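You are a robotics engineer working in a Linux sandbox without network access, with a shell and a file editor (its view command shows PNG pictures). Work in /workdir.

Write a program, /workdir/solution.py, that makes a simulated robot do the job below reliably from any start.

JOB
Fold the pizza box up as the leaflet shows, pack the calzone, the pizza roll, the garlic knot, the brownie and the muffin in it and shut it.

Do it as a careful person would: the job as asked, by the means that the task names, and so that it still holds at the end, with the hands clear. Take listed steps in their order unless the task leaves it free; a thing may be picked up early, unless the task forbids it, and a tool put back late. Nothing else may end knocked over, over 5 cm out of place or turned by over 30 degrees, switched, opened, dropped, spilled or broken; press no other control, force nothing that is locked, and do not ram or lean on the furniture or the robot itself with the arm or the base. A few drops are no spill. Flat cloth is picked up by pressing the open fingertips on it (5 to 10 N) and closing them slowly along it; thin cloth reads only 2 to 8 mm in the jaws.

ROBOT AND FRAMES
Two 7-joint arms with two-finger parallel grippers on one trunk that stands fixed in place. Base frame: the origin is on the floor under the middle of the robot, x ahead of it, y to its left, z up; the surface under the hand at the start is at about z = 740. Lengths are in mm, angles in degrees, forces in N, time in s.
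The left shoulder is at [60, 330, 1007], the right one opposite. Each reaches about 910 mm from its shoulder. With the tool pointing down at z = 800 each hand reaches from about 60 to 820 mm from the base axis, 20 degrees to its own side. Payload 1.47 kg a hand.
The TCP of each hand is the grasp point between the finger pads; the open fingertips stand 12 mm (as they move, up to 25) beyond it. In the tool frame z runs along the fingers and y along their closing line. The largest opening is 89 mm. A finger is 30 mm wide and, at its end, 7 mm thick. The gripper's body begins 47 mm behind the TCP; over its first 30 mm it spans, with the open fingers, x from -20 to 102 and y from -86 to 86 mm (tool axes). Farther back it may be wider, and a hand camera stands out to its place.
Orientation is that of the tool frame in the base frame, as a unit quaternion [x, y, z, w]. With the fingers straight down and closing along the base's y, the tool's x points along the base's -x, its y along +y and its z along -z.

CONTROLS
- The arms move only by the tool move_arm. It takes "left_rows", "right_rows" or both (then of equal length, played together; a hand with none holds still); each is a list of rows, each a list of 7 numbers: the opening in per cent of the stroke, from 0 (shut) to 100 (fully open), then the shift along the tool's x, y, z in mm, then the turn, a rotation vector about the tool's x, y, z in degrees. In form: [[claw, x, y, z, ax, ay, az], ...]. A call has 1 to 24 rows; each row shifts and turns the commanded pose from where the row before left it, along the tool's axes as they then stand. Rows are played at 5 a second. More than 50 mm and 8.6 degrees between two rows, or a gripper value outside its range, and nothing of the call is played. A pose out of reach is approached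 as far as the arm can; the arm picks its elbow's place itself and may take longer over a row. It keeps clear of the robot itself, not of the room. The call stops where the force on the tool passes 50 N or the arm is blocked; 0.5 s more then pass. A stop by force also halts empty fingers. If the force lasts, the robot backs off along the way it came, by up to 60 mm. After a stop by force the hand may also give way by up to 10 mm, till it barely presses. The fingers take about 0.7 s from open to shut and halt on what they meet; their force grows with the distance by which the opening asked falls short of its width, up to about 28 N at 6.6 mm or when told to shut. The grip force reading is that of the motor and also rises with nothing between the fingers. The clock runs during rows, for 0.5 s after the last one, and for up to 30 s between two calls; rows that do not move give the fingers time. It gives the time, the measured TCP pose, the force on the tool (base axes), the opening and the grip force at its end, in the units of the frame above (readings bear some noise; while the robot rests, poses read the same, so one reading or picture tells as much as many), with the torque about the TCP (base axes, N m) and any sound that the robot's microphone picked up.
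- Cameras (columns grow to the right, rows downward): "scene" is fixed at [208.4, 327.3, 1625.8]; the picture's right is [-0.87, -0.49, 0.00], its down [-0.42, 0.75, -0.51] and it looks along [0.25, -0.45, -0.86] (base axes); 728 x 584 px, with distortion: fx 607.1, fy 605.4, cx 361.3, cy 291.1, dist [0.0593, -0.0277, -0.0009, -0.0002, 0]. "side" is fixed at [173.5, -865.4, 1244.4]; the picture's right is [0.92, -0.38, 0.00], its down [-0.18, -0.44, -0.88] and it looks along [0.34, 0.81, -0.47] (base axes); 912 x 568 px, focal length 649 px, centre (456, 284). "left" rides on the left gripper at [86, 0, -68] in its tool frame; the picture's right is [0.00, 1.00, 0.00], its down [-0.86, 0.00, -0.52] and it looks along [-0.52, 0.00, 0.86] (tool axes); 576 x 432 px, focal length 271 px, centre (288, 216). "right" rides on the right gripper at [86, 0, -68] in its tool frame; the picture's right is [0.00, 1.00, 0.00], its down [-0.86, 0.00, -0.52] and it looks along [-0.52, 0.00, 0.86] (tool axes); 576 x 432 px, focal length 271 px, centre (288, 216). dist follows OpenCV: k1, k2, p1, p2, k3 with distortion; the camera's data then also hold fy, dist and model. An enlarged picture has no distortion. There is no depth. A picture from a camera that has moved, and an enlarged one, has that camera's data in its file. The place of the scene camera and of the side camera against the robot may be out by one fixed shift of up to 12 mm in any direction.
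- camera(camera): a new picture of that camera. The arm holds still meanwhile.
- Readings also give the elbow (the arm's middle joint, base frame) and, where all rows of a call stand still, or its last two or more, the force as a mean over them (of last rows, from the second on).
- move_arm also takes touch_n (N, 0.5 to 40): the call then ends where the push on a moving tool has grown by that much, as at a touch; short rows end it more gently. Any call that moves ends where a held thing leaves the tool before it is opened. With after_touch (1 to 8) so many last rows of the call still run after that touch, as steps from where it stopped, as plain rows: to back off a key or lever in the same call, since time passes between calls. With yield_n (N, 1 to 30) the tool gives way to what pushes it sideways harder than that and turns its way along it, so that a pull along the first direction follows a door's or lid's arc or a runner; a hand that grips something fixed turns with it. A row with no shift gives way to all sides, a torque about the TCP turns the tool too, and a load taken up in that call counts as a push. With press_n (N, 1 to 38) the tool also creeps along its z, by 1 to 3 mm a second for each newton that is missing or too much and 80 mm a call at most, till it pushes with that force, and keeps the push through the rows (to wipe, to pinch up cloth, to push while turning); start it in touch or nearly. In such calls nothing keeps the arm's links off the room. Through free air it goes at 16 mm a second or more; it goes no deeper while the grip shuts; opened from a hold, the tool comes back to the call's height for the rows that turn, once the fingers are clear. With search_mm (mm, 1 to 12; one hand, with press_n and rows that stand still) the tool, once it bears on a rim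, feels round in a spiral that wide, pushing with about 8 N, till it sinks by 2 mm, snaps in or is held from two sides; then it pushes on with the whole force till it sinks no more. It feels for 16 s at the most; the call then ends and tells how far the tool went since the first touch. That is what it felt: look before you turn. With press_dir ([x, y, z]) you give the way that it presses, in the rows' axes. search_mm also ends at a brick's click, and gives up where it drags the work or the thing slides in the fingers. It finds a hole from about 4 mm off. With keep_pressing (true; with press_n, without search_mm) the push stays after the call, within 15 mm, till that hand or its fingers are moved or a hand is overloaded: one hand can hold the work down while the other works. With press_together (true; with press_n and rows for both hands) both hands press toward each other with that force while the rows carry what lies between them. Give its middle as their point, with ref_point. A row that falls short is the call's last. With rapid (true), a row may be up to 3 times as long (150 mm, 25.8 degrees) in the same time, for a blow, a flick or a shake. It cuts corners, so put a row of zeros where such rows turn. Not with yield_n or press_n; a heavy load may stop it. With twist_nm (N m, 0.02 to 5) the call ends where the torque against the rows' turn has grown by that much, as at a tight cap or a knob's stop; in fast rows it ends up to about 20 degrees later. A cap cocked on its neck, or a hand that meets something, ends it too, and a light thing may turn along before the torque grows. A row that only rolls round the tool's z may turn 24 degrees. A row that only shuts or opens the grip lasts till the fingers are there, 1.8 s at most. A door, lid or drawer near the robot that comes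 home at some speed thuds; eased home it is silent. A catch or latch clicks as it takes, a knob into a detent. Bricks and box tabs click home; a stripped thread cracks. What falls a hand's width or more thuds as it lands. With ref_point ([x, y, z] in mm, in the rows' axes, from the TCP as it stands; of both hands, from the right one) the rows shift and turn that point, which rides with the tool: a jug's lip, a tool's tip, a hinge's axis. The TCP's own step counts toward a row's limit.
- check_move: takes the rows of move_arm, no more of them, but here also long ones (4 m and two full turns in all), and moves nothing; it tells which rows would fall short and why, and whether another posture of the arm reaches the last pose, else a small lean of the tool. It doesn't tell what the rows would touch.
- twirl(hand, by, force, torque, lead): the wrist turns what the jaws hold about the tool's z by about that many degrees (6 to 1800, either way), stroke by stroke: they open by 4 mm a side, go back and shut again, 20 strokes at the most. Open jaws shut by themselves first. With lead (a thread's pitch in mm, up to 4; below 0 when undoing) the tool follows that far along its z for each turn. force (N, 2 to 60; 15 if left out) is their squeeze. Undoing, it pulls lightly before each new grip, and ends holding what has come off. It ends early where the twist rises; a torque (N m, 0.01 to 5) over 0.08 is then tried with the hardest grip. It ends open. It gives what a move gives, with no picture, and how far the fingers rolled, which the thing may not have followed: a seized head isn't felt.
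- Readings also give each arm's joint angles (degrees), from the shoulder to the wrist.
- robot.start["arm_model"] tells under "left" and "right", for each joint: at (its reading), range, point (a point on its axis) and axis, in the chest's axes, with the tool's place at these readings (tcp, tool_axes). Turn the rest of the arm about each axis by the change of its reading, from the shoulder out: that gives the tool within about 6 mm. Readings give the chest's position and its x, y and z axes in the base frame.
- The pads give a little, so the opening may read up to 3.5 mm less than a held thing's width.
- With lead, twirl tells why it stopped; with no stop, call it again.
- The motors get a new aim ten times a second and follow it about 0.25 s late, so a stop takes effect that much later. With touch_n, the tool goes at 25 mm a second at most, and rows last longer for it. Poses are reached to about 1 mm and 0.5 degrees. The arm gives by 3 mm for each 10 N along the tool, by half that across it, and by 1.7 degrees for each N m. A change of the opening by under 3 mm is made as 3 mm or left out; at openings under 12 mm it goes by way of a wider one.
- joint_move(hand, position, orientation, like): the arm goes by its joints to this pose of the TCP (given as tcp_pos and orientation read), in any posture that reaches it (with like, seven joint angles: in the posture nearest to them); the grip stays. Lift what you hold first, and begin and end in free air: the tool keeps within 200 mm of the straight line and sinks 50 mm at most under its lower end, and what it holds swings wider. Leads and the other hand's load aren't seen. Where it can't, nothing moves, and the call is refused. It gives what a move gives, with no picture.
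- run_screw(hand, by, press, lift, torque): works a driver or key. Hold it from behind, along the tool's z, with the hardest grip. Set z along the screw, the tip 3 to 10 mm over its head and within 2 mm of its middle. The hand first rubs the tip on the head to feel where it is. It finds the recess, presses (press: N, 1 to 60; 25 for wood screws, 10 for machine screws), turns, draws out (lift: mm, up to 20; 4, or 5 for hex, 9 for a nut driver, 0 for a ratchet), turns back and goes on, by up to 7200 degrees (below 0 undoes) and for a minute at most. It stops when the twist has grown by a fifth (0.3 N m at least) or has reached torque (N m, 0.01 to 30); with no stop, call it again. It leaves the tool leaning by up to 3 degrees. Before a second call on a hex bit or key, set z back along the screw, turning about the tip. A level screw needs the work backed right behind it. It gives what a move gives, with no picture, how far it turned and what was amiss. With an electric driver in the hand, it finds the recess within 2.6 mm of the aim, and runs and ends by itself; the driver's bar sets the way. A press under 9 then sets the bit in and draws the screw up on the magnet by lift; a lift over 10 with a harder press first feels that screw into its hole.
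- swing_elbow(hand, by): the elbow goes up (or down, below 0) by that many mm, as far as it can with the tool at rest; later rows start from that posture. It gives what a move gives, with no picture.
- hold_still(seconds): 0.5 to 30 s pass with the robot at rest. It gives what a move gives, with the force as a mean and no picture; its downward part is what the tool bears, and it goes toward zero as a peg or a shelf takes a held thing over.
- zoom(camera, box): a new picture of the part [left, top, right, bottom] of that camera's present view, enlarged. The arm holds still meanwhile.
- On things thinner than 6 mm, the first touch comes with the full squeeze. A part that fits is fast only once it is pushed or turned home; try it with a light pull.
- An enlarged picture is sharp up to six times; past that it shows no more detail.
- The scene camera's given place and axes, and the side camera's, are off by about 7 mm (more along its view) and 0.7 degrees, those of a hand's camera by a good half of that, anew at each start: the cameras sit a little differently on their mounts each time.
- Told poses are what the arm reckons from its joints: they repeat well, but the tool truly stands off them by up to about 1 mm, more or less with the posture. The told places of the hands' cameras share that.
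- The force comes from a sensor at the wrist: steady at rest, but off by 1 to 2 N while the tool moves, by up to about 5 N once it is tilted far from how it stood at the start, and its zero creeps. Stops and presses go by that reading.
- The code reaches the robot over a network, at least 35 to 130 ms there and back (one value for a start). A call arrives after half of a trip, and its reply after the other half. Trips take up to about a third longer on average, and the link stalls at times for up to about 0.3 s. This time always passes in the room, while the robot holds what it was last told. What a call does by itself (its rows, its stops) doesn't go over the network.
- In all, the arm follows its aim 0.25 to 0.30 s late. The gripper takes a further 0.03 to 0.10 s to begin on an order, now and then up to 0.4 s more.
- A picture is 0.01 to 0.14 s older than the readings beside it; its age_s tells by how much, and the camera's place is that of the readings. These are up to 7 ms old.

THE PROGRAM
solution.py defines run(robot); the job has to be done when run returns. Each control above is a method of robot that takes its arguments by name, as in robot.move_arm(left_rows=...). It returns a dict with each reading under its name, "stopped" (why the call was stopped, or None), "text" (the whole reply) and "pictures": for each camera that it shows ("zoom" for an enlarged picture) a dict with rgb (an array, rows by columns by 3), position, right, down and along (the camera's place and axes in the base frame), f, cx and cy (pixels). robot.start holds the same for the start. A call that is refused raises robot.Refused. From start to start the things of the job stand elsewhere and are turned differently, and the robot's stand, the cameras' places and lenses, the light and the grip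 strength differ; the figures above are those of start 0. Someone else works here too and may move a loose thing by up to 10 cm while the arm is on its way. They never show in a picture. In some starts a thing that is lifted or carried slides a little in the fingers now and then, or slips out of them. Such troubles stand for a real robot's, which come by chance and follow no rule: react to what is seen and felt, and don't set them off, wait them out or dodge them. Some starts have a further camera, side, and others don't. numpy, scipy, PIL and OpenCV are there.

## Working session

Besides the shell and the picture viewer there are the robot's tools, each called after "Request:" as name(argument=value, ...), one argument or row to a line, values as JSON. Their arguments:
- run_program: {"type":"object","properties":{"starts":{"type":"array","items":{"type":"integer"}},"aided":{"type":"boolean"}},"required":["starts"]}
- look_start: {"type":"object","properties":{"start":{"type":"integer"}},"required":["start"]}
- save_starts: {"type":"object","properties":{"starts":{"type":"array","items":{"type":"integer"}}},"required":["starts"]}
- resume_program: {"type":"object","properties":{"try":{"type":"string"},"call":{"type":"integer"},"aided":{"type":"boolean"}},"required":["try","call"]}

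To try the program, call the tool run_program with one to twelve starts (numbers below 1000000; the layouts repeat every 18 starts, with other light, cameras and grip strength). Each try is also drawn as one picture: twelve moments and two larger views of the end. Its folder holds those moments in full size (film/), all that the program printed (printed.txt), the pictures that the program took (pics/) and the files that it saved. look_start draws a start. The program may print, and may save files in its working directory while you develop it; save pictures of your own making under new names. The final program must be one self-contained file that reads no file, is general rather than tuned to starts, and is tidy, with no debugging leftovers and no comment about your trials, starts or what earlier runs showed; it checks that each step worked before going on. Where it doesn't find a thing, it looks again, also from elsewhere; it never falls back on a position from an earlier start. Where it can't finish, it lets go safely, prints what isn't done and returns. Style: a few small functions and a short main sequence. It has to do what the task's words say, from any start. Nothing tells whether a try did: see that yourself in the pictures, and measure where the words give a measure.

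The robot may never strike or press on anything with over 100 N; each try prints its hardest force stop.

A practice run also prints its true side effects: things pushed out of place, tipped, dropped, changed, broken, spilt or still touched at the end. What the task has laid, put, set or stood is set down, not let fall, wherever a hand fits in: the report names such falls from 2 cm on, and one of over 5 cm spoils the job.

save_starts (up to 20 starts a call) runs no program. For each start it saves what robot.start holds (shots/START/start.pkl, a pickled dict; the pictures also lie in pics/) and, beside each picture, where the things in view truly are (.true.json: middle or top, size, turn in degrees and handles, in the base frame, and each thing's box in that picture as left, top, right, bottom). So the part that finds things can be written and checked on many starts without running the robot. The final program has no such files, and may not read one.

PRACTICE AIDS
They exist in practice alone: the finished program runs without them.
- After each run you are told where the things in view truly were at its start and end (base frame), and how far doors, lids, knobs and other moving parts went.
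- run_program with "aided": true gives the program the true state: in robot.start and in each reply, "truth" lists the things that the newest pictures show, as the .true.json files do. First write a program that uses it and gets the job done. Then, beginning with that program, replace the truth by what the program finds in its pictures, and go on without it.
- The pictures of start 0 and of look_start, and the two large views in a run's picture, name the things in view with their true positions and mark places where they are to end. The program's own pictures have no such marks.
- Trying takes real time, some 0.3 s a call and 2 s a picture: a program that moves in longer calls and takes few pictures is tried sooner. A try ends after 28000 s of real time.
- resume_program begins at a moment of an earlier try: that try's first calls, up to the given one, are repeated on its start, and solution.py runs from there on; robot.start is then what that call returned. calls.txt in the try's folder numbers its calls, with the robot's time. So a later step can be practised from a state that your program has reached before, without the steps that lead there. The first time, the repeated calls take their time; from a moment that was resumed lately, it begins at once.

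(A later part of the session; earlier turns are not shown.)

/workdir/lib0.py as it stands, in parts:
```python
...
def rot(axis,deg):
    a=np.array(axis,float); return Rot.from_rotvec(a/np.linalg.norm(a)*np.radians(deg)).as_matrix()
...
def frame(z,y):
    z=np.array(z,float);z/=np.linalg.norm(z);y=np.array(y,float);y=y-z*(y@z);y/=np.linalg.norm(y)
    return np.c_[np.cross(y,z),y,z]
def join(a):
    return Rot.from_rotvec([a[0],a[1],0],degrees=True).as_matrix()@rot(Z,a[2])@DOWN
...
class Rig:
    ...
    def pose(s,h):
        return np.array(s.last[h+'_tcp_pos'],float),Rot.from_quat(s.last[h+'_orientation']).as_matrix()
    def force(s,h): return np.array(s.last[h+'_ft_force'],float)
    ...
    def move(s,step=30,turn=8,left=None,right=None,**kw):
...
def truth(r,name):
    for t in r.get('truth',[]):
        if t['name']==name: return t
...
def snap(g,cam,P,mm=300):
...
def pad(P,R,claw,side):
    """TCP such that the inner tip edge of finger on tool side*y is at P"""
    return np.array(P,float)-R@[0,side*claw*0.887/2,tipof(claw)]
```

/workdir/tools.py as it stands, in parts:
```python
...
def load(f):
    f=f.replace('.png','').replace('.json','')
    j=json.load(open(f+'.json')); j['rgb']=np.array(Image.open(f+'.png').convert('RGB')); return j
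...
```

Request:
run_program(
  starts=[16],
  aided=true,
)

```text
start 16: the program ran to its end; ended at 45 s after 36 calls; force stops 0; side effects: pizza box is still touched; pizza box right side is still touched; pizza box left side is still touched; picture: runs/016_start16/film.png
truly, at the start (base frame, mm): pizza box middle [397.0, -127.0, 741.0], turned 165.0 degrees; calzone middle [320.0, 193.0, 764.0], turned -93.0 degrees; pizza box inside top [397.0, -129.0, 743.0], turned 165.0 degrees; pizza roll middle [422.0, 191.0, 763.0], turned -93.0 degrees; garlic knot middle [524.0, 186.0, 763.0], turned -93.0 degrees; brownie middle [368.0, 122.0, 763.0], turned -93.0 degrees; muffin middle [470.0, 117.0, 766.0], turned -93.0 degrees; dishtowel middle [677.0, 156.0, 768.0], its own corners [[634.0, 176.0, 741.0], [664.0, 237.0, 766.0], [632.0, 220.0, 768.0], [717.0, 38.0, 754.0]], 16% lying open; pizza box right side middle [291.0, -98.0, 741.0], turned to 0.0 degrees (shut 90.0, open 0.0); pizza box back wall middle [367.0, -239.0, 741.0], turned to -0.0 degrees (shut 90.0, open 0.0); bread board middle [420.0, 155.0, 746.0], turned -93.0 degrees; pizza box right back ear middle [260.0, -209.0, 741.0], turned to 0.0 degrees (shut 90.0, open 0.0); pizza box left side middle [504.0, -157.0, 741.0], turned to 0.0 degrees (shut 90.0, open 0.0); pizza box front wall middle [428.0, -16.0, 741.0], turned to -0.0 degrees (shut 90.0, open 0.0); pizza box right front ear middle [322.0, 16.0, 741.0], turned to -0.0 degrees (shut 90.0, open 0.0); pizza box wall top middle [435.0, 8.0, 741.0], turned to 0.0 degrees (shut 90.0, open 0.0)
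truly, at the end (base frame, mm): pizza box middle [397.0, -130.0, 741.0], turned 164.0 degrees; calzone middle [320.0, 193.0, 764.0], turned -93.0 degrees; pizza box inside top [396.0, -132.0, 743.0], turned 164.0 degrees; pizza roll middle [422.0, 191.0, 763.0], turned -93.0 degrees; garlic knot middle [524.0, 186.0, 763.0], turned -93.0 degrees; brownie middle [368.0, 122.0, 763.0], turned -93.0 degrees; muffin middle [470.0, 117.0, 766.0], turned -93.0 degrees; pizza box right side middle [290.0, -100.0, 742.0], turned to 0.2 degrees (shut 90.0, open 0.0); pizza box left side middle [490.0, -156.0, 762.0], turned to 68.1 degrees (shut 90.0, open 0.0); pizza box right back ear middle [260.0, -211.0, 742.0], turned to 0.0 degrees (shut 90.0, open 0.0); pizza box left front ear middle [522.0, -43.0, 761.0], turned to -0.0 degrees (shut 90.0, open 0.0); pizza box right front ear middle [322.0, 13.0, 742.0], turned to 0.0 degrees (shut 90.0, open 0.0); pizza box left back ear middle [459.0, -267.0, 761.0], turned to 0.0 degrees (shut 90.0, open 0.0); pizza box back wall middle [366.0, -242.0, 741.0], turned to 0.0 degrees (shut 90.0, open 0.0); pizza box front wall middle [428.0, -19.0, 742.0], turned to 0.1 degrees (shut 90.0, open 0.0); pizza box wall top middle [435.0, 5.0, 742.0], turned to -0.0 degrees (shut 90.0, open 0.0)
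truly, parts that move: pizza box right side turns from 90 (shut) to 0 (open) degrees: 0 at the start, 0 to 1.3 on the way, 0.2 at the end; pizza box back wall turns from 90 (shut) to 0 (open) degrees: -0 at the start, -0 to 0.4 on the way, 0 at the end; pizza box right back ear turns from 90 (shut) to 0 (open) degrees: 0 at the start, 0 to 0 on the way, 0 at the end; pizza box left side turns from 90 (shut) to 0 (open) degrees: 0 at the start, 0 to 118.2 on the way, 68.1 at the end; pizza box front wall turns from 90 (shut) to 0 (open) degrees: -0 at the start, -0 to 0.1 on the way, 0.1 at the end; pizza box right front ear turns from 90 (shut) to 0 (open) degrees: -0 at the start, -0 to -0 on the way, 0 at the end; pizza box wall top turns from 90 (shut) to 0 (open) degrees: 0 at the start, 0 to 0 on the way, -0 at the end; pizza box inner wall turns from 90 (shut) to 0 (open) degrees: 0 at the start, 0 to 0 on the way, 0 at the end
jump left [-0.2  0.3 -0.2] [11.2, -30.0, 29.3, 144.3, 15.9, 63.4, 119.8] None
jump right [-0.2 -0.5 -0.2] [22.1, -1.1, -5.6, 121.1, -0.2, 59.9, 106.5] None
TXT 
rt [109.1   0.9  25.1] e [0. 0. 0.] F [-0.4  0.1  0.4] L [-0.2 -0.1  0.5]
lt [-88.6  -0.7  14.2] e [0. 0. 0.] F [-0.4 -0.1  0.5] L [-0.5 -0.2  1.2]
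lt [-84.8  -0.2  13.6] e [-0.2  0.5  5.4] F [ 1.4 -0.5  0.1] L [-4.3  4.6 13.2]
down [111.9  -0.   25. ] e [ 0.5 -0.   0.9] F [-0.2 -0.3  2.4] L [-4.3  4.7 13.3]
push [104.5  -1.7  27.3] e [ 8.5 -1.7  2.7] F [14.5 -0.4 -1. ] L [-8.2  3.4 14.2]
5 [103.9  -1.9  30.6] e [ 8.2 -1.9  2.3] F [14.  -0.7 -1.4] L [-8.3  3.4 14.4]
10 [103.3  -1.9  33.9] e [ 8.2 -1.9  1.9] F [14.6 -1.4 -1.7] L [-8.7  3.6 14.7]
15 [102.6  -1.8  37.5] e [ 8.5 -1.8  1.9] F [15.3 -1.2 -1.7] L [-9.6  4.  15.2]
20 [101.6  -2.   41.8] e [ 9.  -2.   2.7] F [14.7 -0.6 -1.3] L [-9.4  3.6 15.1]
    ([396.0, -129.0, 743.0], 165.0, 1) {'right side': 1.3, 'left side': 19.1}
30 [96.8 -1.4 48.2] e [ 7.4 -1.4  3.5] F [11.5 -1.2  0.9] L [-8.2  2.9 13.8]
40 [85.5  0.2 49.4] e [-0.1  0.2 -0.2] F [-0.1 -0.   0.1] L [-5.8  1.9 12.4]
50 [80.7 -0.1 54.2] e [-0.4 -0.1  0.6] F [-0.2  0.1  0.1] L [-5.5  1.6 12.3]
    ([397.0, -130.0, 741.0], 164.0, 0) {'left side': 10.3}
    ([397.0, -130.0, 741.0], 164.0, 0) {'left side': 10.3}
up [68.  -0.2 52.5] e [ 3.6 -0.2  1.4] F [ 5.8 -0.2  0.8] L [-5.9  1.6 12.5]
    ([397.0, -130.0, 741.0], 164.0, 0) {'left side': 84.9}
    ([397.0, -130.0, 741.0], 164.0, 0) {'left side': 53.2}
over [73.2 -0.3 55.7] e [ 4.2 -0.3  2. ] F [ 6.1 -0.2  0.6] L [-5.8  1.3 12.3]
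    ([397.0, -130.0, 741.0], 164.0, 0) {'left side': 100.3}
    ([397.0, -130.0, 741.0], 164.0, 0) {'left side': 53.2}
over [68.6 -0.2 54.5] e [ 3.6 -0.2  0.8] F [ 7.   0.3 -1. ] L [-5.9  1.4 12.4]
    ([397.0, -130.0, 742.0], 164.0, 0) {'left side': 109.6}
    ([397.0, -130.0, 741.0], 164.0, 0) {'left side': 54.1}
over [63.9  0.  55. ] e [2.9 0.  1.3] F [ 6.1 -0.1  0.2] L [-5.6  1.3 12. ]
    ([397.0, -130.0, 741.0], 164.0, 0) {'left side': 118.2}
    ([397.0, -130.0, 741.0], 164.0, 0) {'left side': 68.1}
```

```bash
cd /workdir && tail -15 runs/016_start16/calls.txt | cut -c1-200; cat > e11.py <<'EOF'
def run(robot):
    g=Rig(robot); g.claw['right']=35
    C=np.array([397,-130,740.]);B=rot(Z,-16)
    W=lambda *p:C+B@p
    g.cams={}
    def sh(tag,h='right'):
        print(tag,B.T@(g.pose(h)[0]-C),'e',B.T@(g.pose(h)[0]-g.cmd[h][0]),'F',B.T@g.force('right'),'L',B.T@g.force('left'))
    def look():
        r=snap(g,'side',W(30,0,20),330); t=truth(r,'pizza box left side'); return t and t['now']
    R2=B@join([0,10,-270])
    P=lambda u,z,R=R2,c=35:(pad(W(u,0,z),R,c,-1),R,c)
    g.move(right=[P(135,26,c=60)],step=10); look()
    robot.hold_still(seconds=10); look()
    for u,z in ((72,26),(62,22),(56,16)):
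        g.move(right=[P(135,10,c=60),P(118,15,c=60),P(100,24,c=50),P(89,26),P(u,z)],step=10); sh('over'); look()
        g.move(right=[P(89,26),P(135,26,c=60)],step=10); look()
    g.move(right=[P(135,10,c=60),P(118,15,c=60),P(100,24,c=50),P(89,26),P(u,z)],step=10); sh('over'); look()
    robot.hold_still(seconds=15); sh('held'); look()
    g.move(right=[P(89,26),P(135,26,c=60)],step=10); look()
EOF
cat lib0.py e11.py > solution.py
```

```text
22 33.9 s zoom
23 35.3 s move_arm
24 35.4 s zoom
25 36.8 s move_arm
26 36.9 s zoom
27 38.3 s move_arm
28 38.4 s zoom
29 40.1 s move_arm
30 40.1 s zoom
31 41.6 s move_arm
32 41.6 s zoom
33 43.4 s move_arm
34 43.4 s zoom
35 44.9 s move_arm
36 44.9 s zoom
```

Request:
resume_program(
  try="016_start16",
  call=36,
  aided=true,
)

```text
start 16: the program ran to its end; ended at 92 s after 23 calls; force stops 0; side effects: pizza box is still touched; pizza box right side is still touched; picture: runs/017_start16/film.png
truly, at the start (base frame, mm): pizza box middle [397.0, -127.0, 741.0], turned 165.0 degrees; calzone middle [320.0, 193.0, 764.0], turned -93.0 degrees; pizza box inside top [397.0, -129.0, 743.0], turned 165.0 degrees; pizza roll middle [422.0, 191.0, 763.0], turned -93.0 degrees; garlic knot middle [524.0, 186.0, 763.0], turned -93.0 degrees; brownie middle [368.0, 122.0, 763.0], turned -93.0 degrees; muffin middle [470.0, 117.0, 766.0], turned -93.0 degrees; dishtowel middle [677.0, 156.0, 768.0], its own corners [[634.0, 176.0, 741.0], [664.0, 237.0, 766.0], [632.0, 220.0, 768.0], [717.0, 38.0, 754.0]], 16% lying open; pizza box right side middle [291.0, -98.0, 741.0], turned to 0.0 degrees (shut 90.0, open 0.0); pizza box back wall middle [367.0, -239.0, 741.0], turned to -0.0 degrees (shut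 90.0, open 0.0); bread board middle [420.0, 155.0, 746.0], turned -93.0 degrees; pizza box right back ear middle [260.0, -209.0, 741.0], turned to 0.0 degrees (shut 90.0, open 0.0); pizza box left side middle [504.0, -157.0, 741.0], turned to 0.0 degrees (shut 90.0, open 0.0); pizza box front wall middle [428.0, -16.0, 741.0], turned to -0.0 degrees (shut 90.0, open 0.0); pizza box right front ear middle [322.0, 16.0, 741.0], turned to -0.0 degrees (shut 90.0, open 0.0); pizza box wall top middle [435.0, 8.0, 741.0], turned to 0.0 degrees (shut 90.0, open 0.0)
truly, at the end (base frame, mm): pizza box middle [397.0, -130.0, 741.0], turned 164.0 degrees; calzone middle [320.0, 193.0, 764.0], turned -93.0 degrees; pizza box inside top [397.0, -132.0, 743.0], turned 164.0 degrees; pizza roll middle [422.0, 191.0, 763.0], turned -93.0 degrees; garlic knot middle [524.0, 186.0, 763.0], turned -93.0 degrees; brownie middle [368.0, 122.0, 763.0], turned -93.0 degrees; muffin middle [470.0, 117.0, 766.0], turned -93.0 degrees; pizza box right side middle [291.0, -100.0, 742.0], turned to 0.4 degrees (shut 90.0, open 0.0); pizza box left side middle [485.0, -155.0, 763.0], turned to 83.3 degrees (shut 90.0, open 0.0); pizza box right back ear middle [260.0, -211.0, 742.0], turned to 0.0 degrees (shut 90.0, open 0.0); pizza box left back ear middle [455.0, -266.0, 763.0], turned to -0.8 degrees (shut 90.0, open 0.0); pizza box right front ear middle [322.0, 13.0, 742.0], turned to 0.0 degrees (shut 90.0, open 0.0); pizza box left front ear middle [517.0, -41.0, 763.0], turned to -0.6 degrees (shut 90.0, open 0.0); pizza box back wall middle [366.0, -242.0, 741.0], turned to 0.0 degrees (shut 90.0, open 0.0); pizza box front wall middle [428.0, -18.0, 742.0], turned to 0.0 degrees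 (shut 90.0, open 0.0); pizza box wall top middle [435.0, 5.0, 742.0], turned to -0.0 degrees (shut 90.0, open 0.0)
truly, parts that move: pizza box right side turns from 90 (shut) to 0 (open) degrees: 0 at the start, 0 to 1.3 on the way, 0.4 at the end; pizza box back wall turns from 90 (shut) to 0 (open) degrees: -0 at the start, -0 to 0.4 on the way, 0 at the end; pizza box right back ear turns from 90 (shut) to 0 (open) degrees: 0 at the start, 0 to 0 on the way, 0 at the end; pizza box left side turns from 90 (shut) to 0 (open) degrees: 0 at the start, 0 to 139.7 on the way, 83.3 at the end; pizza box front wall turns from 90 (shut) to 0 (open) degrees: -0 at the start, -0 to 0.1 on the way, 0 at the end; pizza box right front ear turns from 90 (shut) to 0 (open) degrees: -0 at the start, -0 to -0 on the way, 0 at the end; pizza box wall top turns from 90 (shut) to 0 (open) degrees: 0 at the start, 0 to 0 on the way, -0 at the end; pizza box inner wall turns from 90 (shut) to 0 (open) degrees: 0 at the start, 0 to 0 on the way, 0 at the end
TXT 
    ([397.0, -130.0, 741.0], 164.0, 0) {'left side': 59.0}
    ([397.0, -130.0, 741.0], 164.0, 0) {'left side': 59.0}
over [65.   0.8 55.2] e [4.  0.8 2.5] F [ 5.5 -0.7 -0.2] L [-5.1  1.4 12. ]
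    ([397.0, -130.0, 741.0], 164.0, 0) {'left side': 115.8}
    ([397.0, -130.0, 741.0], 164.0, 0) {'left side': 61.1}
over [55.1  0.8 51.5] e [4.2 0.8 2.8] F [ 5.8 -0.3  1.5] L [-4.9  0.9 11.7]
    ([397.0, -130.0, 741.0], 164.0, 0) {'left side': 133.9}
    ([397.0, -130.0, 741.0], 164.0, 0) {'left side': 67.5}
over [54.8  1.2 49.2] e [9.8 1.2 6.5] F [11.8 -0.8  3.9] L [-5.3  1.2 12. ]
    ([397.0, -130.0, 741.0], 164.0, 0) {'left side': 137.2, 'left back ear': -4.2, 'left front ear': -4.3}
    ([397.0, -130.0, 741.0], 164.0, 0) {'left side': 72.5, 'left back ear': -0.7, 'left front ear': -0.7}
over [54.7  1.1 49.2] e [9.8 1.1 6.5] F [11.1 -1.   4. ] L [-5.   1.1 11.8]
    ([397.0, -130.0, 741.0], 164.0, 0) {'left side': 137.3, 'left back ear': -4.7, 'left front ear': -4.7}
held [54.7  1.1 49.2] e [9.8 1.1 6.5] F [11.1 -1.   4. ] L [-5.   1.1 11.8]
    ([397.0, -130.0, 741.0], 164.0, 0) {'left side': 139.7, 'left back ear': -11.2, 'left front ear': -11.2}
    ([397.0, -130.0, 741.0], 164.0, 0) {'left side': 83.3, 'left back ear': -0.8, 'left front ear': -0.6}
```

```bash
cd /workdir
cat > e12.py <<'EOF'
def run(robot):
    g=Rig(robot); g.claw['right']=35
    C=np.array([397,-130,740.]);B=rot(Z,-16)
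    W=lambda *p:C+B@p
    g.cams={}
    def sh(tag,h='right'):
        print(tag,'F',B.T@g.force('right'))
    def look():
        r=snap(g,'side',W(30,0,20),330); t=truth(r,'pizza box left side'); return t and t['now']
    R2=B@join([0,10,-270])
    P=lambda u,z,R=R2,c=35:(pad(W(u,0,z),R,c,-1),R,c)
    for u,z,T in ((80,26,20),(62,22,5),(62,22,10),(62,22,30),(62,22,30),(58,18,30)):
        g.move(right=[P(118,15,c=60),P(100,24,c=50),P(89,26),P(u,z)],step=15); sh('over'); look()
        g.last={**g.last,**robot.hold_still(seconds=T)}; sh('held %d'%T); look()
        g.move(right=[P(89,26),P(125,26,c=60)],step=15); look()
EOF
cat lib0.py e12.py > solution.py
```

```text
(no output)
```

Request:
resume_program(
  try="016_start16",
  call=36,
  aided=true,
)

```text
start 16: the program ran to its end; ended at 195 s after 37 calls; force stops 0; side effects: pizza box is still touched; pizza box right side is still touched; picture: runs/018_start16/film.png
truly, at the start (base frame, mm): pizza box middle [397.0, -127.0, 741.0], turned 165.0 degrees; calzone middle [320.0, 193.0, 764.0], turned -93.0 degrees; pizza box inside top [397.0, -129.0, 743.0], turned 165.0 degrees; pizza roll middle [422.0, 191.0, 763.0], turned -93.0 degrees; garlic knot middle [524.0, 186.0, 763.0], turned -93.0 degrees; brownie middle [368.0, 122.0, 763.0], turned -93.0 degrees; muffin middle [470.0, 117.0, 766.0], turned -93.0 degrees; dishtowel middle [677.0, 156.0, 768.0], its own corners [[634.0, 176.0, 741.0], [664.0, 237.0, 766.0], [632.0, 220.0, 768.0], [717.0, 38.0, 754.0]], 16% lying open; pizza box right side middle [291.0, -98.0, 741.0], turned to 0.0 degrees (shut 90.0, open 0.0); pizza box back wall middle [367.0, -239.0, 741.0], turned to -0.0 degrees (shut 90.0, open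 0.0); bread board middle [420.0, 155.0, 746.0], turned -93.0 degrees; pizza box right back ear middle [260.0, -209.0, 741.0], turned to 0.0 degrees (shut 90.0, open 0.0); pizza box left side middle [504.0, -157.0, 741.0], turned to 0.0 degrees (shut 90.0, open 0.0); pizza box front wall middle [428.0, -16.0, 741.0], turned to -0.0 degrees (shut 90.0, open 0.0); pizza box right front ear middle [322.0, 16.0, 741.0], turned to -0.0 degrees (shut 90.0, open 0.0); pizza box wall top middle [435.0, 8.0, 741.0], turned to 0.0 degrees (shut 90.0, open 0.0)
truly, at the end (base frame, mm): pizza box middle [397.0, -130.0, 741.0], turned 165.0 degrees; calzone middle [320.0, 193.0, 764.0], turned -93.0 degrees; pizza box inside top [397.0, -132.0, 743.0], turned 165.0 degrees; pizza roll middle [422.0, 191.0, 763.0], turned -93.0 degrees; garlic knot middle [524.0, 186.0, 763.0], turned -93.0 degrees; brownie middle [368.0, 122.0, 763.0], turned -93.0 degrees; muffin middle [470.0, 117.0, 766.0], turned -93.0 degrees; pizza box right side middle [291.0, -100.0, 742.0], turned to 0.8 degrees (shut 90.0, open 0.0); pizza box left side middle [486.0, -155.0, 763.0], turned to 81.8 degrees (shut 90.0, open 0.0); pizza box right back ear middle [260.0, -211.0, 742.0], turned to 0.0 degrees (shut 90.0, open 0.0); pizza box left back ear middle [456.0, -266.0, 763.0], turned to -0.8 degrees (shut 90.0, open 0.0); pizza box right front ear middle [322.0, 13.0, 742.0], turned to -0.0 degrees (shut 90.0, open 0.0); pizza box left front ear middle [518.0, -41.0, 763.0], turned to -0.8 degrees (shut 90.0, open 0.0); pizza box back wall middle [366.0, -242.0, 741.0], turned to 0.0 degrees (shut 90.0, open 0.0); pizza box front wall middle [428.0, -18.0, 742.0], turned to 0.0 degrees (shut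 90.0, open 0.0); pizza box wall top middle [435.0, 6.0, 742.0], turned to -0.0 degrees (shut 90.0, open 0.0)
truly, parts that move: pizza box right side turns from 90 (shut) to 0 (open) degrees: 0 at the start, 0 to 0.8 on the way, 0.8 at the end; pizza box back wall turns from 90 (shut) to 0 (open) degrees: -0 at the start, -0 to 0.2 on the way, 0 at the end; pizza box right back ear turns from 90 (shut) to 0 (open) degrees: 0 at the start, 0 to 0 on the way, 0 at the end; pizza box left side turns from 90 (shut) to 0 (open) degrees: 0 at the start, 0 to 137.4 on the way, 81.8 at the end; pizza box front wall turns from 90 (shut) to 0 (open) degrees: -0 at the start, -0 to 0.1 on the way, 0 at the end; pizza box right front ear turns from 90 (shut) to 0 (open) degrees: -0 at the start, -0 to -0 on the way, -0 at the end; pizza box wall top turns from 90 (shut) to 0 (open) degrees: 0 at the start, 0 to 0 on the way, -0 at the end; pizza box left front ear turns from 90 (shut) to 0 (open) degrees: -0 at the start, -6.2 to -0 on the way, -0.8 at the end
TXT 
over F [ 5.5  0.2 -1.4]
    ([397.0, -130.0, 742.0], 164.0, 1) {'right side': 0.7, 'left side': 102.9}
held 20 F [ 5.4  0.1 -1.1]
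    ([397.0, -130.0, 742.0], 164.0, 1) {'right side': 0.7, 'left side': 102.9}
    ([397.0, -130.0, 741.0], 164.0, 0) {'left side': 59.0}
over F [ 5.9 -0.6  2. ]
    ([397.0, -130.0, 741.0], 164.0, 0) {'left side': 134.4}
held 5 F [ 5.9 -0.4  1.8]
    ([397.0, -130.0, 741.0], 164.0, 0) {'left side': 134.7, 'left back ear': -1.0, 'left front ear': -1.0}
    ([397.0, -130.0, 741.0], 164.0, 0) {'left side': 78.2, 'left back ear': -1.0, 'left front ear': -1.0}
over F [ 5.  -0.7  1.5]
    ([397.0, -130.0, 741.0], 164.0, 0) {'left side': 134.4, 'left back ear': -1.0, 'left front ear': -1.0}
held 10 F [ 4.9 -0.6  1.6]
    ([397.0, -130.0, 741.0], 164.0, 0) {'left side': 134.5, 'left back ear': -1.0, 'left front ear': -1.0}
    ([397.0, -130.0, 741.0], 164.0, 0) {'left side': 79.9, 'left back ear': -1.0, 'left front ear': -1.0}
over F [ 5.4 -0.   1.8]
    ([397.0, -130.0, 741.0], 164.0, 0) {'right side': 0.6, 'left side': 134.7, 'left back ear': -1.0, 'left front ear': -1.1}
held 30 F [ 4.8 -0.5  2.1]
    ([397.0, -130.0, 741.0], 164.0, 0) {'right side': 0.6, 'left side': 134.7, 'left back ear': -1.1, 'left front ear': -1.1}
    ([397.0, -130.0, 741.0], 164.0, 0) {'right side': 0.6, 'left side': 80.2, 'left back ear': -1.1, 'left front ear': -1.1}
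over F [ 4.9 -0.8  1.7]
    ([397.0, -130.0, 741.0], 164.0, 0) {'right side': 0.8, 'left side': 134.7, 'left back ear': -1.1, 'left front ear': -1.1}
held 30 F [ 4.6 -0.7  2. ]
    ([397.0, -130.0, 741.0], 164.0, 0) {'right side': 0.7, 'left side': 134.7, 'left back ear': -1.1, 'left front ear': -1.1}
    ([397.0, -130.0, 741.0], 164.0, 0) {'right side': 0.7, 'left side': 80.2, 'left back ear': -1.1, 'left front ear': -1.1}
over F [ 8.6 -0.7  3.3]
    ([397.0, -130.0, 741.0], 165.0, 0) {'right side': 0.8, 'left side': 136.4, 'left back ear': -3.4, 'left front ear': -3.4}
held 30 F [ 7.6 -0.5  3.3]
    ([397.0, -130.0, 741.0], 165.0, 0) {'right side': 0.8, 'left side': 137.4, 'left back ear': -6.2, 'left front ear': -6.2}
    ([397.0, -130.0, 741.0], 165.0, 0) {'right side': 0.8, 'left side': 81.8, 'left back ear': -0.8, 'left front ear': -0.8}
```

```bash
cd /workdir
python3 - <<'EOF'
import json,glob,numpy as np
for s in range(18):
    T={}
    for f in glob.glob(f'shots/{s}/pics/*.true.json'):
        for t in json.load(open(f))['things']: T[t['name']]=t
    b=T['pizza box']; yaw=(b['yaw']%360)-180; c=np.array(b['centre'][:2]); a=np.radians(yaw); B=np.array([[np.cos(a),-np.sin(a)],[np.sin(a),np.cos(a)]])
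    W=lambda u,v:(c+B@[u,v]).round()
    l=[t for n,t in T.items() if 'leaf' in n or 'instr' in n]
    bb=T.get('bread board')
    print(s,c,yaw,'far',W(130,0),'near',W(-130,0),'fear',W(128,126),'wing',W(117,-294),'tab',W(0,186),'flap',W(0,-348),bb and (bb['centre'],bb['yaw']),l and (l[0]['centre'],l[0]['yaw']), len(glob.glob(f'shots/{s}/pics/*side.png')))
print(T.keys())
EOF
```

```text
0 [ 493. -127.] -14.0 far [ 619. -158.] near [367. -96.] fear [648. -36.] wing [ 535. -441.] tab [538.  53.] flap [ 409. -465.] ([413.0, 169.0, 746.0], -72.0) [] 1
1 [ 458. -161.] -4.0 far [ 588. -170.] near [ 328. -152.] fear [594. -44.] wing [ 554. -462.] tab [471.  25.] flap [ 434. -508.] None [] 1
2 [ 448. -166.] -27.0 far [ 564. -225.] near [ 332. -107.] fear [ 619. -112.] wing [ 419. -481.] tab [532.  -0.] flap [ 290. -476.] None [] 1
3 [ 438. -147.] -1.0 far [ 568. -149.] near [ 308. -145.] fear [568. -23.] wing [ 550. -443.] tab [441.  39.] flap [ 432. -495.] ([420.0, 173.0, 746.0], -82.0) [] 1
4 [ 351. -175.] 1.0 far [ 481. -173.] near [ 221. -177.] fear [477. -47.] wing [ 473. -467.] tab [348.  11.] flap [ 357. -523.] ([417.0, 160.0, 746.0], -89.0) ([750.0, -191.0, 873.0], -88.0) 1
5 [ 374. -173.] -9.0 far [ 502. -193.] near [ 246. -153.] fear [520. -69.] wing [ 444. -482.] tab [403.  11.] flap [ 320. -517.] ([407.0, 173.0, 746.0], -83.0) [] 1
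6 [ 459. -137.] -6.0 far [ 588. -151.] near [ 330. -123.] fear [599. -25.] wing [ 545. -442.] tab [478.  48.] flap [ 423. -483.] ([434.0, 156.0, 746.0], -93.0) [] 1
7 [ 450. -160.] -10.0 far [ 578. -183.] near [ 322. -137.] fear [598. -58.] wing [ 514. -470.] tab [482.  23.] flap [ 390. -503.] ([428.0, 177.0, 746.0], -87.0) [] 1
8 [ 516. -141.] -14.0 far [ 642. -172.] near [ 390. -110.] fear [671. -50.] wing [ 558. -455.] tab [561.  39.] flap [ 432. -479.] ([431.0, 158.0, 746.0], -92.0) [] 1
9 [ 476. -153.] -30.0 far [ 589. -218.] near [363. -88.] fear [ 650. -108.] wing [ 430. -466.] tab [569.   8.] flap [ 302. -454.] ([445.0, 162.0, 746.0], -85.0) [] 1
10 [ 467. -144.] -10.0 far [ 595. -167.] near [ 339. -121.] fear [615. -42.] wing [ 531. -454.] tab [499.  39.] flap [ 407. -487.] ([445.0, 155.0, 746.0], -90.0) [] 1
11 [ 474. -133.] -21.0 far [ 595. -180.] near [353. -86.] fear [639. -61.] wing [ 478. -449.] tab [541.  41.] flap [ 349. -458.] ([410.0, 185.0, 746.0], -71.0) [] 1
12 [486. -98.] -5.0 far [ 616. -109.] near [356. -87.] fear [624.  16.] wing [ 577. -401.] tab [502.  87.] flap [ 456. -445.] ([423.0, 165.0, 746.0], -85.0) [] 1
13 [ 430. -129.] 19.0 far [553. -87.] near [ 307. -171.] fear [510.  32.] wing [ 636. -369.] tab [369.  47.] flap [ 543. -458.] ([434.0, 163.0, 746.0], -93.0) [] 1
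14 [ 438. -112.] -22.0 far [ 559. -161.] near [317. -63.] fear [604. -43.] wing [ 436. -428.] tab [508.  60.] flap [ 308. -435.] None [] 1
15 [ 364. -138.] -15.0 far [ 490. -172.] near [ 238. -104.] fear [520. -49.] wing [ 401. -452.] tab [412.  42.] flap [ 274. -474.] ([406.0, 168.0, 746.0], -85.0) [] 1
16 [ 397. -127.] -15.0 far [ 523. -161.] near [271. -93.] fear [553. -38.] wing [ 434. -441.] tab [445.  53.] flap [ 307. -463.] ([420.0, 155.0, 746.0], -93.0) [] 1
17 [379. -92.] 2.0 far [509. -87.] near [249. -97.] fear [503.  38.] wing [ 506. -382.] tab [373.  94.] flap [ 391. -440.] ([435.0, 174.0, 746.0], -88.0) [] 1
dict_keys(['pizza box', 'calzone', 'pizza box inside', 'pizza roll', 'garlic knot', 'brownie', 'muffin', 'bread board', 'dishtowel', 'pizza box inner wall', 'pizza box wall top', 'pizza box left front ear', 'pizza box back wall', 'pizza box right side', 'pizza box left side', 'pizza box front wall'])
```

View /workdir/runs/018_start16/film.png

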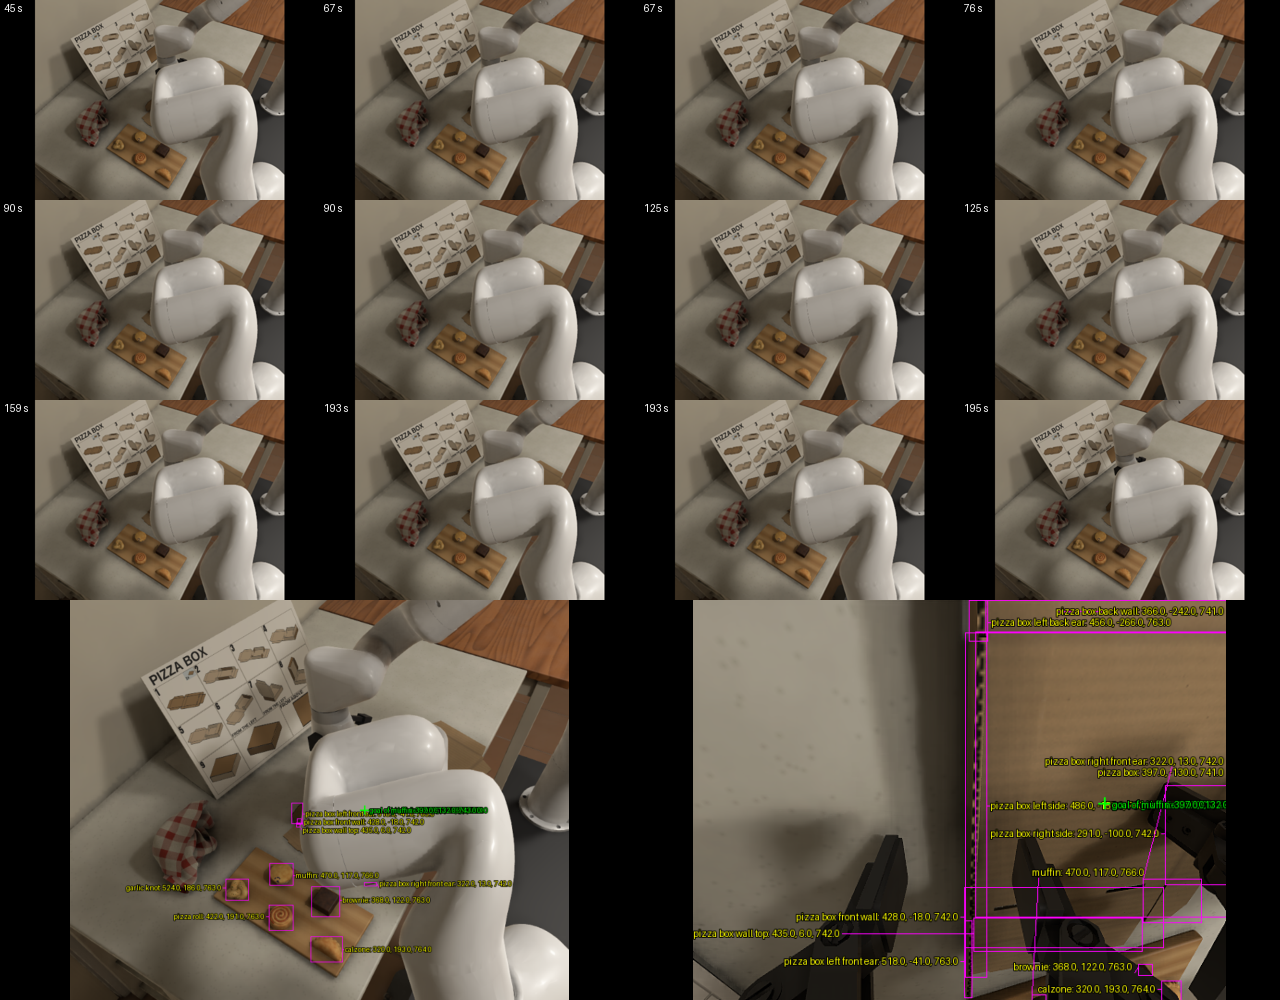

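```bash
cd /workdir && mkdir -p old src && mv e[0-9]*.py lib0.py old/ && cat > src/a_rig.py <<'EOF'
"""Folds a pizza box from its flat blank, packs five pieces of food and shuts the lid."""
import cv2
import numpy as np
from scipy import ndimage, optimize
from scipy.spatial.transform import Rotation

X, Y, Z = np.eye(3)
DOWN = np.diag([-1.0, 1.0, -1.0])
HANDS = ("left", "right")
SHOULDER = {"left": np.array([60.0, 330.0]), "right": np.array([60.0, -330.0])}
MID_YAW = {"left": 150, "right": -150}
MM_PER_CLAW = 0.887
TABLE = 740.0


class Failed(Exception):
    """A step could not be done."""


# ---------------------------------------------------------------- arms

def rot(axis, degrees):
    return Rotation.from_rotvec(np.asarray(axis, float) * degrees, degrees=True).as_matrix()


def cos_sin(degrees):
    return np.cos(np.radians(degrees)), np.sin(np.radians(degrees))


def join(angles):
    """Tool axes from [swing about x, swing about y, yaw], all zero when pointing down."""
    return rot([angles[0], angles[1], 0], 1) @ rot(Z, angles[2]) @ DOWN


def split(axes, near_yaw):
    """The inverse of join, with the yaw nearest to near_yaw."""
    normal = np.cross(-Z, axes[:, 2])
    size = np.linalg.norm(normal)
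    swing = normal / max(size, 1e-12) * np.degrees(np.arctan2(size, -axes[2, 2]))
    flat = rot(swing, -1) @ axes @ DOWN
    yaw = np.degrees(np.arctan2(flat[1, 0], flat[0, 0]))
    return np.r_[swing[:2], (yaw - near_yaw + 180) % 360 - 180 + near_yaw]


def tip_pose(point, axes, claw, finger=0):
    """Pose that puts the fingertips' middle (finger 0) or one pad's end (finger +-1, along tool y) at point."""
    beyond = np.interp(claw, [0, 12, 25, 50, 75, 100], [24.4, 25.1, 25.0, 23.5, 19.5, 12.2])
    return np.asarray(point) - axes @ [0, finger * claw * MM_PER_CLAW / 2, beyond], axes, claw


class Arms:
    """Moves the hands through poses (position, axes, claw) given in the base frame."""

    def __init__(self, robot):
        self.robot = robot
        self.now = dict(robot.start)
        self.aim = {h: (*self.pose(h), min(100.0, self.width(h) / MM_PER_CLAW)) for h in HANDS}

    def call(self, name, **arguments):
        reply = getattr(self.robot, name)(**arguments)
        self.now.update(reply)
        return reply

    def pose(self, hand):
        axes = Rotation.from_quat(self.now[hand + "_orientation"]).as_matrix()
        return np.array(self.now[hand + "_tcp_pos"], float), axes

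    def force(self, hand):
        return np.array(self.now[hand + "_ft_force"], float)

    def width(self, hand):
        return self.now[hand + "_gripper_width"]

    def sync(self, hand):
        self.aim[hand] = (*self.pose(hand), self.aim[hand][2])

    def row_ends(self, ways, step, turn):
        """Cuts the ways into rows, the same number for each hand."""
        ends = {h: [self.aim[h]] for h in ways}
        for goals in zip(*ways.values()):
            legs, count = {}, 1
            for hand, (position, axes, claw) in zip(ways, goals):
                here = ends[hand][-1]
                first, last = split(here[1], MID_YAW[hand]), split(axes, MID_YAW[hand])
                if abs(last[2] - first[2]) > 335:
                    last = split(axes, first[2])
                legs[hand] = np.r_[here[0], first, here[2]], np.r_[position, last, claw]
                change = np.abs(legs[hand][1] - legs[hand][0])
                rows = max(np.linalg.norm(change[:3]) / step, (np.hypot(*change[3:5]) + change[5]) / turn)
                count = max(count, int(np.ceil(rows - 1e-6)))
            for hand, (first, last) in legs.items():
                ends[hand] += [(s[:3], join(s[3:6]), s[6]) for s in np.linspace(first, last, count + 1)[1:]]
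        return ends

    def move(self, ways, step=30, turn=8, **options):
        """Plays one way (a list of poses) per hand; returns why it was stopped, or None."""
        ends = self.row_ends(ways, step, turn)
        for begin in range(0, len(ends[next(iter(ways))]) - 1, 24):
            parts = {h: poses[begin:begin + 25] for h, poses in ends.items()}
            rows = {h + "_rows": [row(a, b) for a, b in zip(p, p[1:])] for h, p in parts.items()}
            stopped = self.call("move_arm", **rows, **options)["stopped"]
            self.aim.update({h: poses[-1] for h, poses in parts.items()})
            if stopped:
                for hand in HANDS:
                    self.sync(hand)
                return stopped
        return None

    def work(self, hand, *poses, step=12):
        """A move in touch with the work."""
        stopped = self.move({hand: poses}, step)
        if stopped:
            raise Failed(f"the {hand} hand was stopped: {stopped}")

    def travel(self, hand, *poses, step=40):
        """A move through free air that is checked for having arrived."""
        for _ in range(3):
            self.work(hand, *poses, step=step)
            (position, axes), goal = self.pose(hand), poses[-1]
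            turn_left = np.degrees(Rotation.from_matrix(axes.T @ goal[1]).magnitude())
            if np.linalg.norm(position - goal[0]) < 2 and turn_left < 1.2:
                return
            print('SHORT', hand, position - goal[0], turn_left, self.now[hand + '_joint angles'])  # DEV
            self.sync(hand)
            poses = [goal]
        raise Failed(f"the {hand} hand does not reach {np.round(goal[0])}")

    def shifted(self, hand, by=(0, 0, 0), claw=None):
        position, axes, now = self.aim[hand]
        return position + by, axes, now if claw is None else claw

    def touch(self, hand, by, newtons=2):
        """Moves by at most that much and tells whether something was touched."""
        return bool(self.move({hand: [self.shifted(hand, by)]}, step=4, touch_n=newtons))

    def jump(self, hand, position, axes):
        """Goes there by the joints, in the posture with the elbow up."""
        reach = np.asarray(position)[:2] - SHOULDER[hand]
        azimuth, sign = np.degrees(np.arctan2(reach[1], reach[0])), 1 if hand == "right" else -1
        roll = np.clip(sign * (azimuth - split(axes, MID_YAW[hand])[2]) - 180, -170, 170)
        self.call("joint_move", hand=hand, position=[float(x) for x in position],
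                  orientation=Rotation.from_matrix(axes).as_quat().tolist(),
                  like=[float(x) for x in (sign * azimuth, 0, 0, 110, 0, 70, roll)])
        self.sync(hand)


def row(start, end):
    turn = Rotation.from_matrix(start[1].T @ end[1]).as_rotvec(degrees=True)
    return [float(x) for x in (end[2], *start[1].T @ (end[0] - start[0]), *turn)]
EOF
cat > src/c_fold.py <<'EOF'


# ---------------------------------------------------------------- folding

HOME = np.array([430.0, -160.0])
SIDE = {"left": -1, "right": 1}
OTHER = {"left": "right", "right": "left"}


class Box:
    """The box's frame: u points away from the robot, v to the front wall, z up from the table."""

    def __init__(self, centre, yaw):
        self.centre, self.yaw = np.array([*centre[:2], TABLE]), yaw
        self.axes = rot(Z, yaw)

    def at(self, u, v, z):
        return self.centre + self.axes @ [u, v, z]

    def local(self, point):
        return self.axes.T @ (np.asarray(point) - self.centre)


class Edge:
    """Fingertip poses at one side of the box, by distance out from the middle, along the side and up."""

    def __init__(self, box, hand, front=False):
        self.box, self.hand, self.floor = box, hand, 0.0
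        self.yaw = 180 if front else -270 * SIDE[hand]
        self.out = Y if front else SIDE[hand] * X
        self.along = X if front else Y

    def pose(self, out, z, claw, lean=0, along=0, finger=-1):
        """finger is -1 for the outer pad, 1 for the inner one, 0 for their middle; lean tips the hand outward."""
        axes = self.box.axes @ rot(np.cross(Z, self.out), lean) @ join([0, 0, self.yaw])
        point = self.box.at(*(self.out * out + self.along * along + Z * (z + self.floor)))
        return tip_pose(point, axes, claw, finger)

    def push(self, arms):
        """The force with which the hand pushes inward."""
        return arms.force(self.hand) @ self.box.axes @ self.out


def rise(arms, hand, height=90):
    """Takes the hand straight up until its TCP is that high over the table."""
    arms.travel(hand, arms.shifted(hand, Z * max(0, TABLE + height - arms.aim[hand][0][2])))


def hover(arms, hand, pose, height=90):
    """Goes up, across and down to the pose."""
    level = max(TABLE + height, pose[0][2])
    up = arms.shifted(hand, Z * max(0, level - arms.aim[hand][0][2]))
    arms.travel(hand, up, (np.r_[pose[0][:2], level], *pose[1:]), pose)


def press_down(arms, hand, newtons):
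    """Presses on the card under the fingertips without dragging it."""
    away = np.r_[arms.aim[hand][0][:2] - SHOULDER[hand], 0]
    arms.work(hand, arms.shifted(hand, -newtons * (Z / 2.2 + 0.2 * away / np.linalg.norm(away))), step=4)


def brace(arms, edge, out):
    """Sets the outer finger on the table against the card's edge and the inner finger on the card."""
    hover(arms, edge.hand, edge.pose(out + 4, 10, 100, -1.5 * -1))
    arms.touch(edge.hand, -16 * Z)
    arms.work(edge.hand, arms.shifted(edge.hand, edge.box.axes @ edge.out * -4))


def pry_up(arms, edge, hinge, length, newtons):
    """Bends a flat panel up by pressing a pad on its edge, so that it stays a little off the table."""
    hand, rim = edge.hand, hinge + length
    arms.work(hand, edge.pose(rim + 5, -0.7, 60, 5))
    give = newtons / 1.7
    arms.work(hand, edge.pose(rim - give, -0.5, 60, 5), step=3)
    log(arms, 'push', edge)  # DEV
    give += np.clip((newtons - edge.push(arms)) / 1.5, -4, 4)
    arc = []
    for angle in range(0, 41, 5):
        cos, sin = cos_sin(angle)
        radius = length - give * (1 + angle / 150)
        arc.append(edge.pose(hinge + radius * cos, radius * sin + min(angle / 8, 2.5) - 0.5, 60, 5))
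    arms.work(hand, *arc, step=4)
    log(arms, 'arc', edge, True)  # DEV
    arms.work(hand, *arc[-3:1:-2], edge.pose(rim + 6, 0.4 * length, 60, 8))
    log(arms, 'pried', edge, True)  # DEV


def find_floor(arms, edge, out):
    """Feels for the table with the outer fingertip."""
    edge.floor = 0.0
    hover(arms, edge.hand, edge.pose(out, 8, 60, 5))
    if not arms.touch(edge.hand, -14 * Z):
        raise Failed("the table was not felt")
    edge.floor = arms.aim[edge.hand][0][2] - edge.pose(out, 0, 60, 5)[0][2]


def fold_side(arms, edge):
    """Folds a raised side wall well past upright and holds it there until the crease has set."""
    way = [(136, 2.5, 60), (124, 3.5, 60), (117, 12, 60), (108, 19, 55), (98, 24, 45), (89, 26, 35),
           (72, 25, 35), (59, 19, 35)]
    arms.work(edge.hand, *[edge.pose(*p, 10) for p in way])
    log(arms, 'over', edge, True)  # DEV
    folded = edge.push(arms) > 2.5
    if folded:
        arms.call("hold_still", seconds=6)
    arms.work(edge.hand, edge.pose(75, 26, 35, 10), edge.pose(105, 26, 35, 5))
    return folded


def grip_side(arms, edge):
    """Takes hold of a standing side wall that is already between the fingers or below them."""
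    arms.work(edge.hand, edge.pose(91, 7, 35, finger=0), step=20)
    arms.work(edge.hand, edge.pose(89, 7, 0, finger=0))
    log(arms, 'grip', edge, True)  # DEV


def raise_far_wall(arms, box):
    stop, edge = Edge(box, "left"), Edge(box, "right")
    find_floor(arms, edge, 136)
    brace(arms, stop, 130)
    press_down(arms, "left", 14)
    pry_up(arms, edge, 89, 41, 15)
    if not fold_side(arms, edge):
        raise Failed("the far wall did not come up")
    grip_side(arms, edge)
    rise(arms, "left")
    home = Edge(Box(HOME, 0), "right")
    home.floor = edge.floor
    arms.work("right", home.pose(89, 7, 0, finger=0), step=15)


def raise_near_wall(arms, box):
    stop, edge = Edge(box, "right"), Edge(box, "left")
    find_floor(arms, edge, 136)
    arms.work("right", stop.pose(94, 10, 100, 1.5))
    arms.touch("right", -16 * Z)
    arms.work("right", arms.shifted("right", box.axes @ stop.out * -3.5))
    press_down(arms, "right", 14)
    pry_up(arms, edge, 89, 41, 15)
    arms.work("right", stop.pose(94, 10, 100, 1.5), stop.pose(91, 10, 35, finger=0))
    grip_side(arms, stop)
    if not fold_side(arms, edge):
        raise Failed("the near wall did not come up")


def fold_ear(arms, edge, end):
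    """Sweeps an ear round with the inner finger and squeezes it toward its wall."""
    def inner(out, along, claw, z=11):
        return edge.pose(out, z, claw, along=end * (along + 15), finger=1)
    hover(arms, edge.hand, inner(122, 118, 14))
    arms.work(edge.hand, inner(80, 112, 14), inner(63, 99, 14), inner(62, 99, 58), inner(62, 70, 55),
              inner(66, 58, 45), inner(74, 56, 22))
    log(arms, 'ear', edge, True)  # DEV
    arms.work(edge.hand, inner(66, 58, 45), inner(60, 70, 55), inner(60, 102, 55))
    rise(arms, edge.hand)
    log(arms, 'eared', edge, True)  # DEV


def fold_ears(arms, box):
    near, far = Edge(box, "left"), Edge(box, "right")
    for end in (-1, 1):
        fold_ear(arms, near, end)
    hover(arms, "left", near.pose(93, 50, 35, finger=0))
    grip_side(arms, near)
    arms.work("right", arms.shifted("right", claw=35))
    for end in (1, -1):
        fold_ear(arms, far, end)
EOF
cat > src/z_dev.py <<'EOF'


# DEV harness
import json
np.set_printoptions(precision=1, suppress=True, linewidth=200)
CAMS = {}
def truth(r, name):
    for t in r.get('truth', []):
        if t['name'] == name: return t
def snap(arms, cam, P, mm=300, tag=''):
    if cam not in CAMS: CAMS[cam] = arms.robot.start['pictures'].get(cam) or arms.robot.camera(camera=cam)['pictures'][cam]
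    p = CAMS[cam]; H, W = p['rgb'].shape[:2]; d = np.asarray(P, float) - p['position']; z = d @ np.array(p['along'])
    c = np.array([p['cx'] + p['f'] * (d @ np.array(p['right'])) / z, p['cy'] + p['f'] * (d @ np.array(p['down'])) / z])
    w = min(mm * p['f'] / np.linalg.norm(d) / 2, W / 2); h = w * H / W
    c = np.clip(c, [w, h], [W - w, H - h])
    r = arms.robot.zoom(camera=cam, box=[int(c[0] - w), int(c[1] - h), int(c[0] + w), int(c[1] + h)])
    b = truth(r, 'pizza box')
    sh = lambda n: ''.join(x[0] for x in n[10:].split()) if ' ' in n[10:] else n[10:]
    print('   ', tag, b and (b['centre'], b['yaw'], b['tilt']), ' '.join('%s=%.0f' % (sh(t['name']), t['now']) for t in r.get('truth', []) if 'now' in t and abs(t['now']) > 1.5))
    return r
VIEW = ['side', (0, 0, 20), 400]
def log(arms, tag, edge=None, pic=False, hand=None, box=None):
    h = hand or edge.hand; box = box or edge.box; o = OTHER[h]
    print(tag, 'p', box.local(arms.pose(h)[0]), 'e', box.axes.T @ (arms.pose(h)[0] - arms.aim[h][0]), 'F', box.axes.T @ arms.force(h), 'w', arms.width(h), 'O', box.axes.T @ arms.force(o))
    if pic and PICS: snap(arms, VIEW[0], box.at(*VIEW[1]), VIEW[2])
def true_box(arms):
    for cam in ('scene', 'left', 'right'):
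        b = truth(arms.robot.camera(camera=cam), 'pizza box')
        if b: return Box(b['centre'], b['yaw'] % 360 - 180)
class Count:
    def __init__(s, robot, n): s.r = robot; s.n = n; s.start = robot.start; s.Refused = robot.Refused
    def __getattr__(s, k):
        f = getattr(s.r, k)
        def g(**kw):
            s.n += 1; r = f(**kw)
            if r.get('stopped') and 'touch_n' not in kw: print('STOPPED', r['stopped'])
            t = r.get('text', '')
            for w in ('click', 'thud', 'crack', 'tear'):
                if w in t: print('SOUND', [l for l in t.split('\n') if w in l]); break
            return r
        return g
def mark(arms, name):
    st = {'n': arms.robot.n, 'aim': {h: [np.round(a[0], 3).tolist(), np.round(a[1], 6).tolist(), a[2]] for h, a in arms.aim.items()}}
    open('state_%s.json' % name, 'w').write(json.dumps(st))
    print('==', name, 'call', arms.robot.n, 't', arms.now['clock'])
def ready(arms, box):
    arms.jump("left", [300, 100, 950], join([0, 0, 270])); arms.jump("right", [500, -200, 950], join([0, 0, -270]))
def run(robot):
    arms = Arms(Count(robot, STATE['n'] if STATE else 0))
    if STATE: arms.aim = {h: (np.array(a[0]), Rotation.from_matrix(a[1]).as_matrix(), a[2]) for h, a in STATE['aim'].items()}
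    for name in STEPS:
        mark(arms, name)
        try: globals()[name](arms, true_box(arms))
        except Failed as e: print('FAILED', e); return
    mark(arms, 'end')
EOF
cat > mk.py <<'EOF'
#!/usr/bin/env python3
"""mk.py step1,step2 [run-number state-name] [--nopics]: builds a dev solution.py"""
import sys,glob,json
a=[x for x in sys.argv[1:] if not x.startswith('--')]
steps=a[0].split(','); st=None
if len(a)>1:
    d=glob.glob('runs/%03d_*'%int(a[1]))[0]; name=a[2] if len(a)>2 else steps[0]
    st=json.load(open(glob.glob(d+'/**/state_%s.json'%name,recursive=True)[0])); print('resume',d[5:],st['n'])
s=''.join(open(f).read() for f in sorted(glob.glob('src/[a-z]_*.py')) if 'main' not in f)
open('solution.py','w').write(s+'STEPS=%r\nSTATE=%r\nPICS=%r\n'%(steps,st,'--nopics' not in sys.argv))
EOF
chmod +x mk.py; sed -i 's/-1.5 \* -1/1.5/' src/c_fold.py; ./mk.py ready,raise_far_wall,raise_near_wall,fold_ears; python3 -c "import solution"
```

```text
(no output)
```

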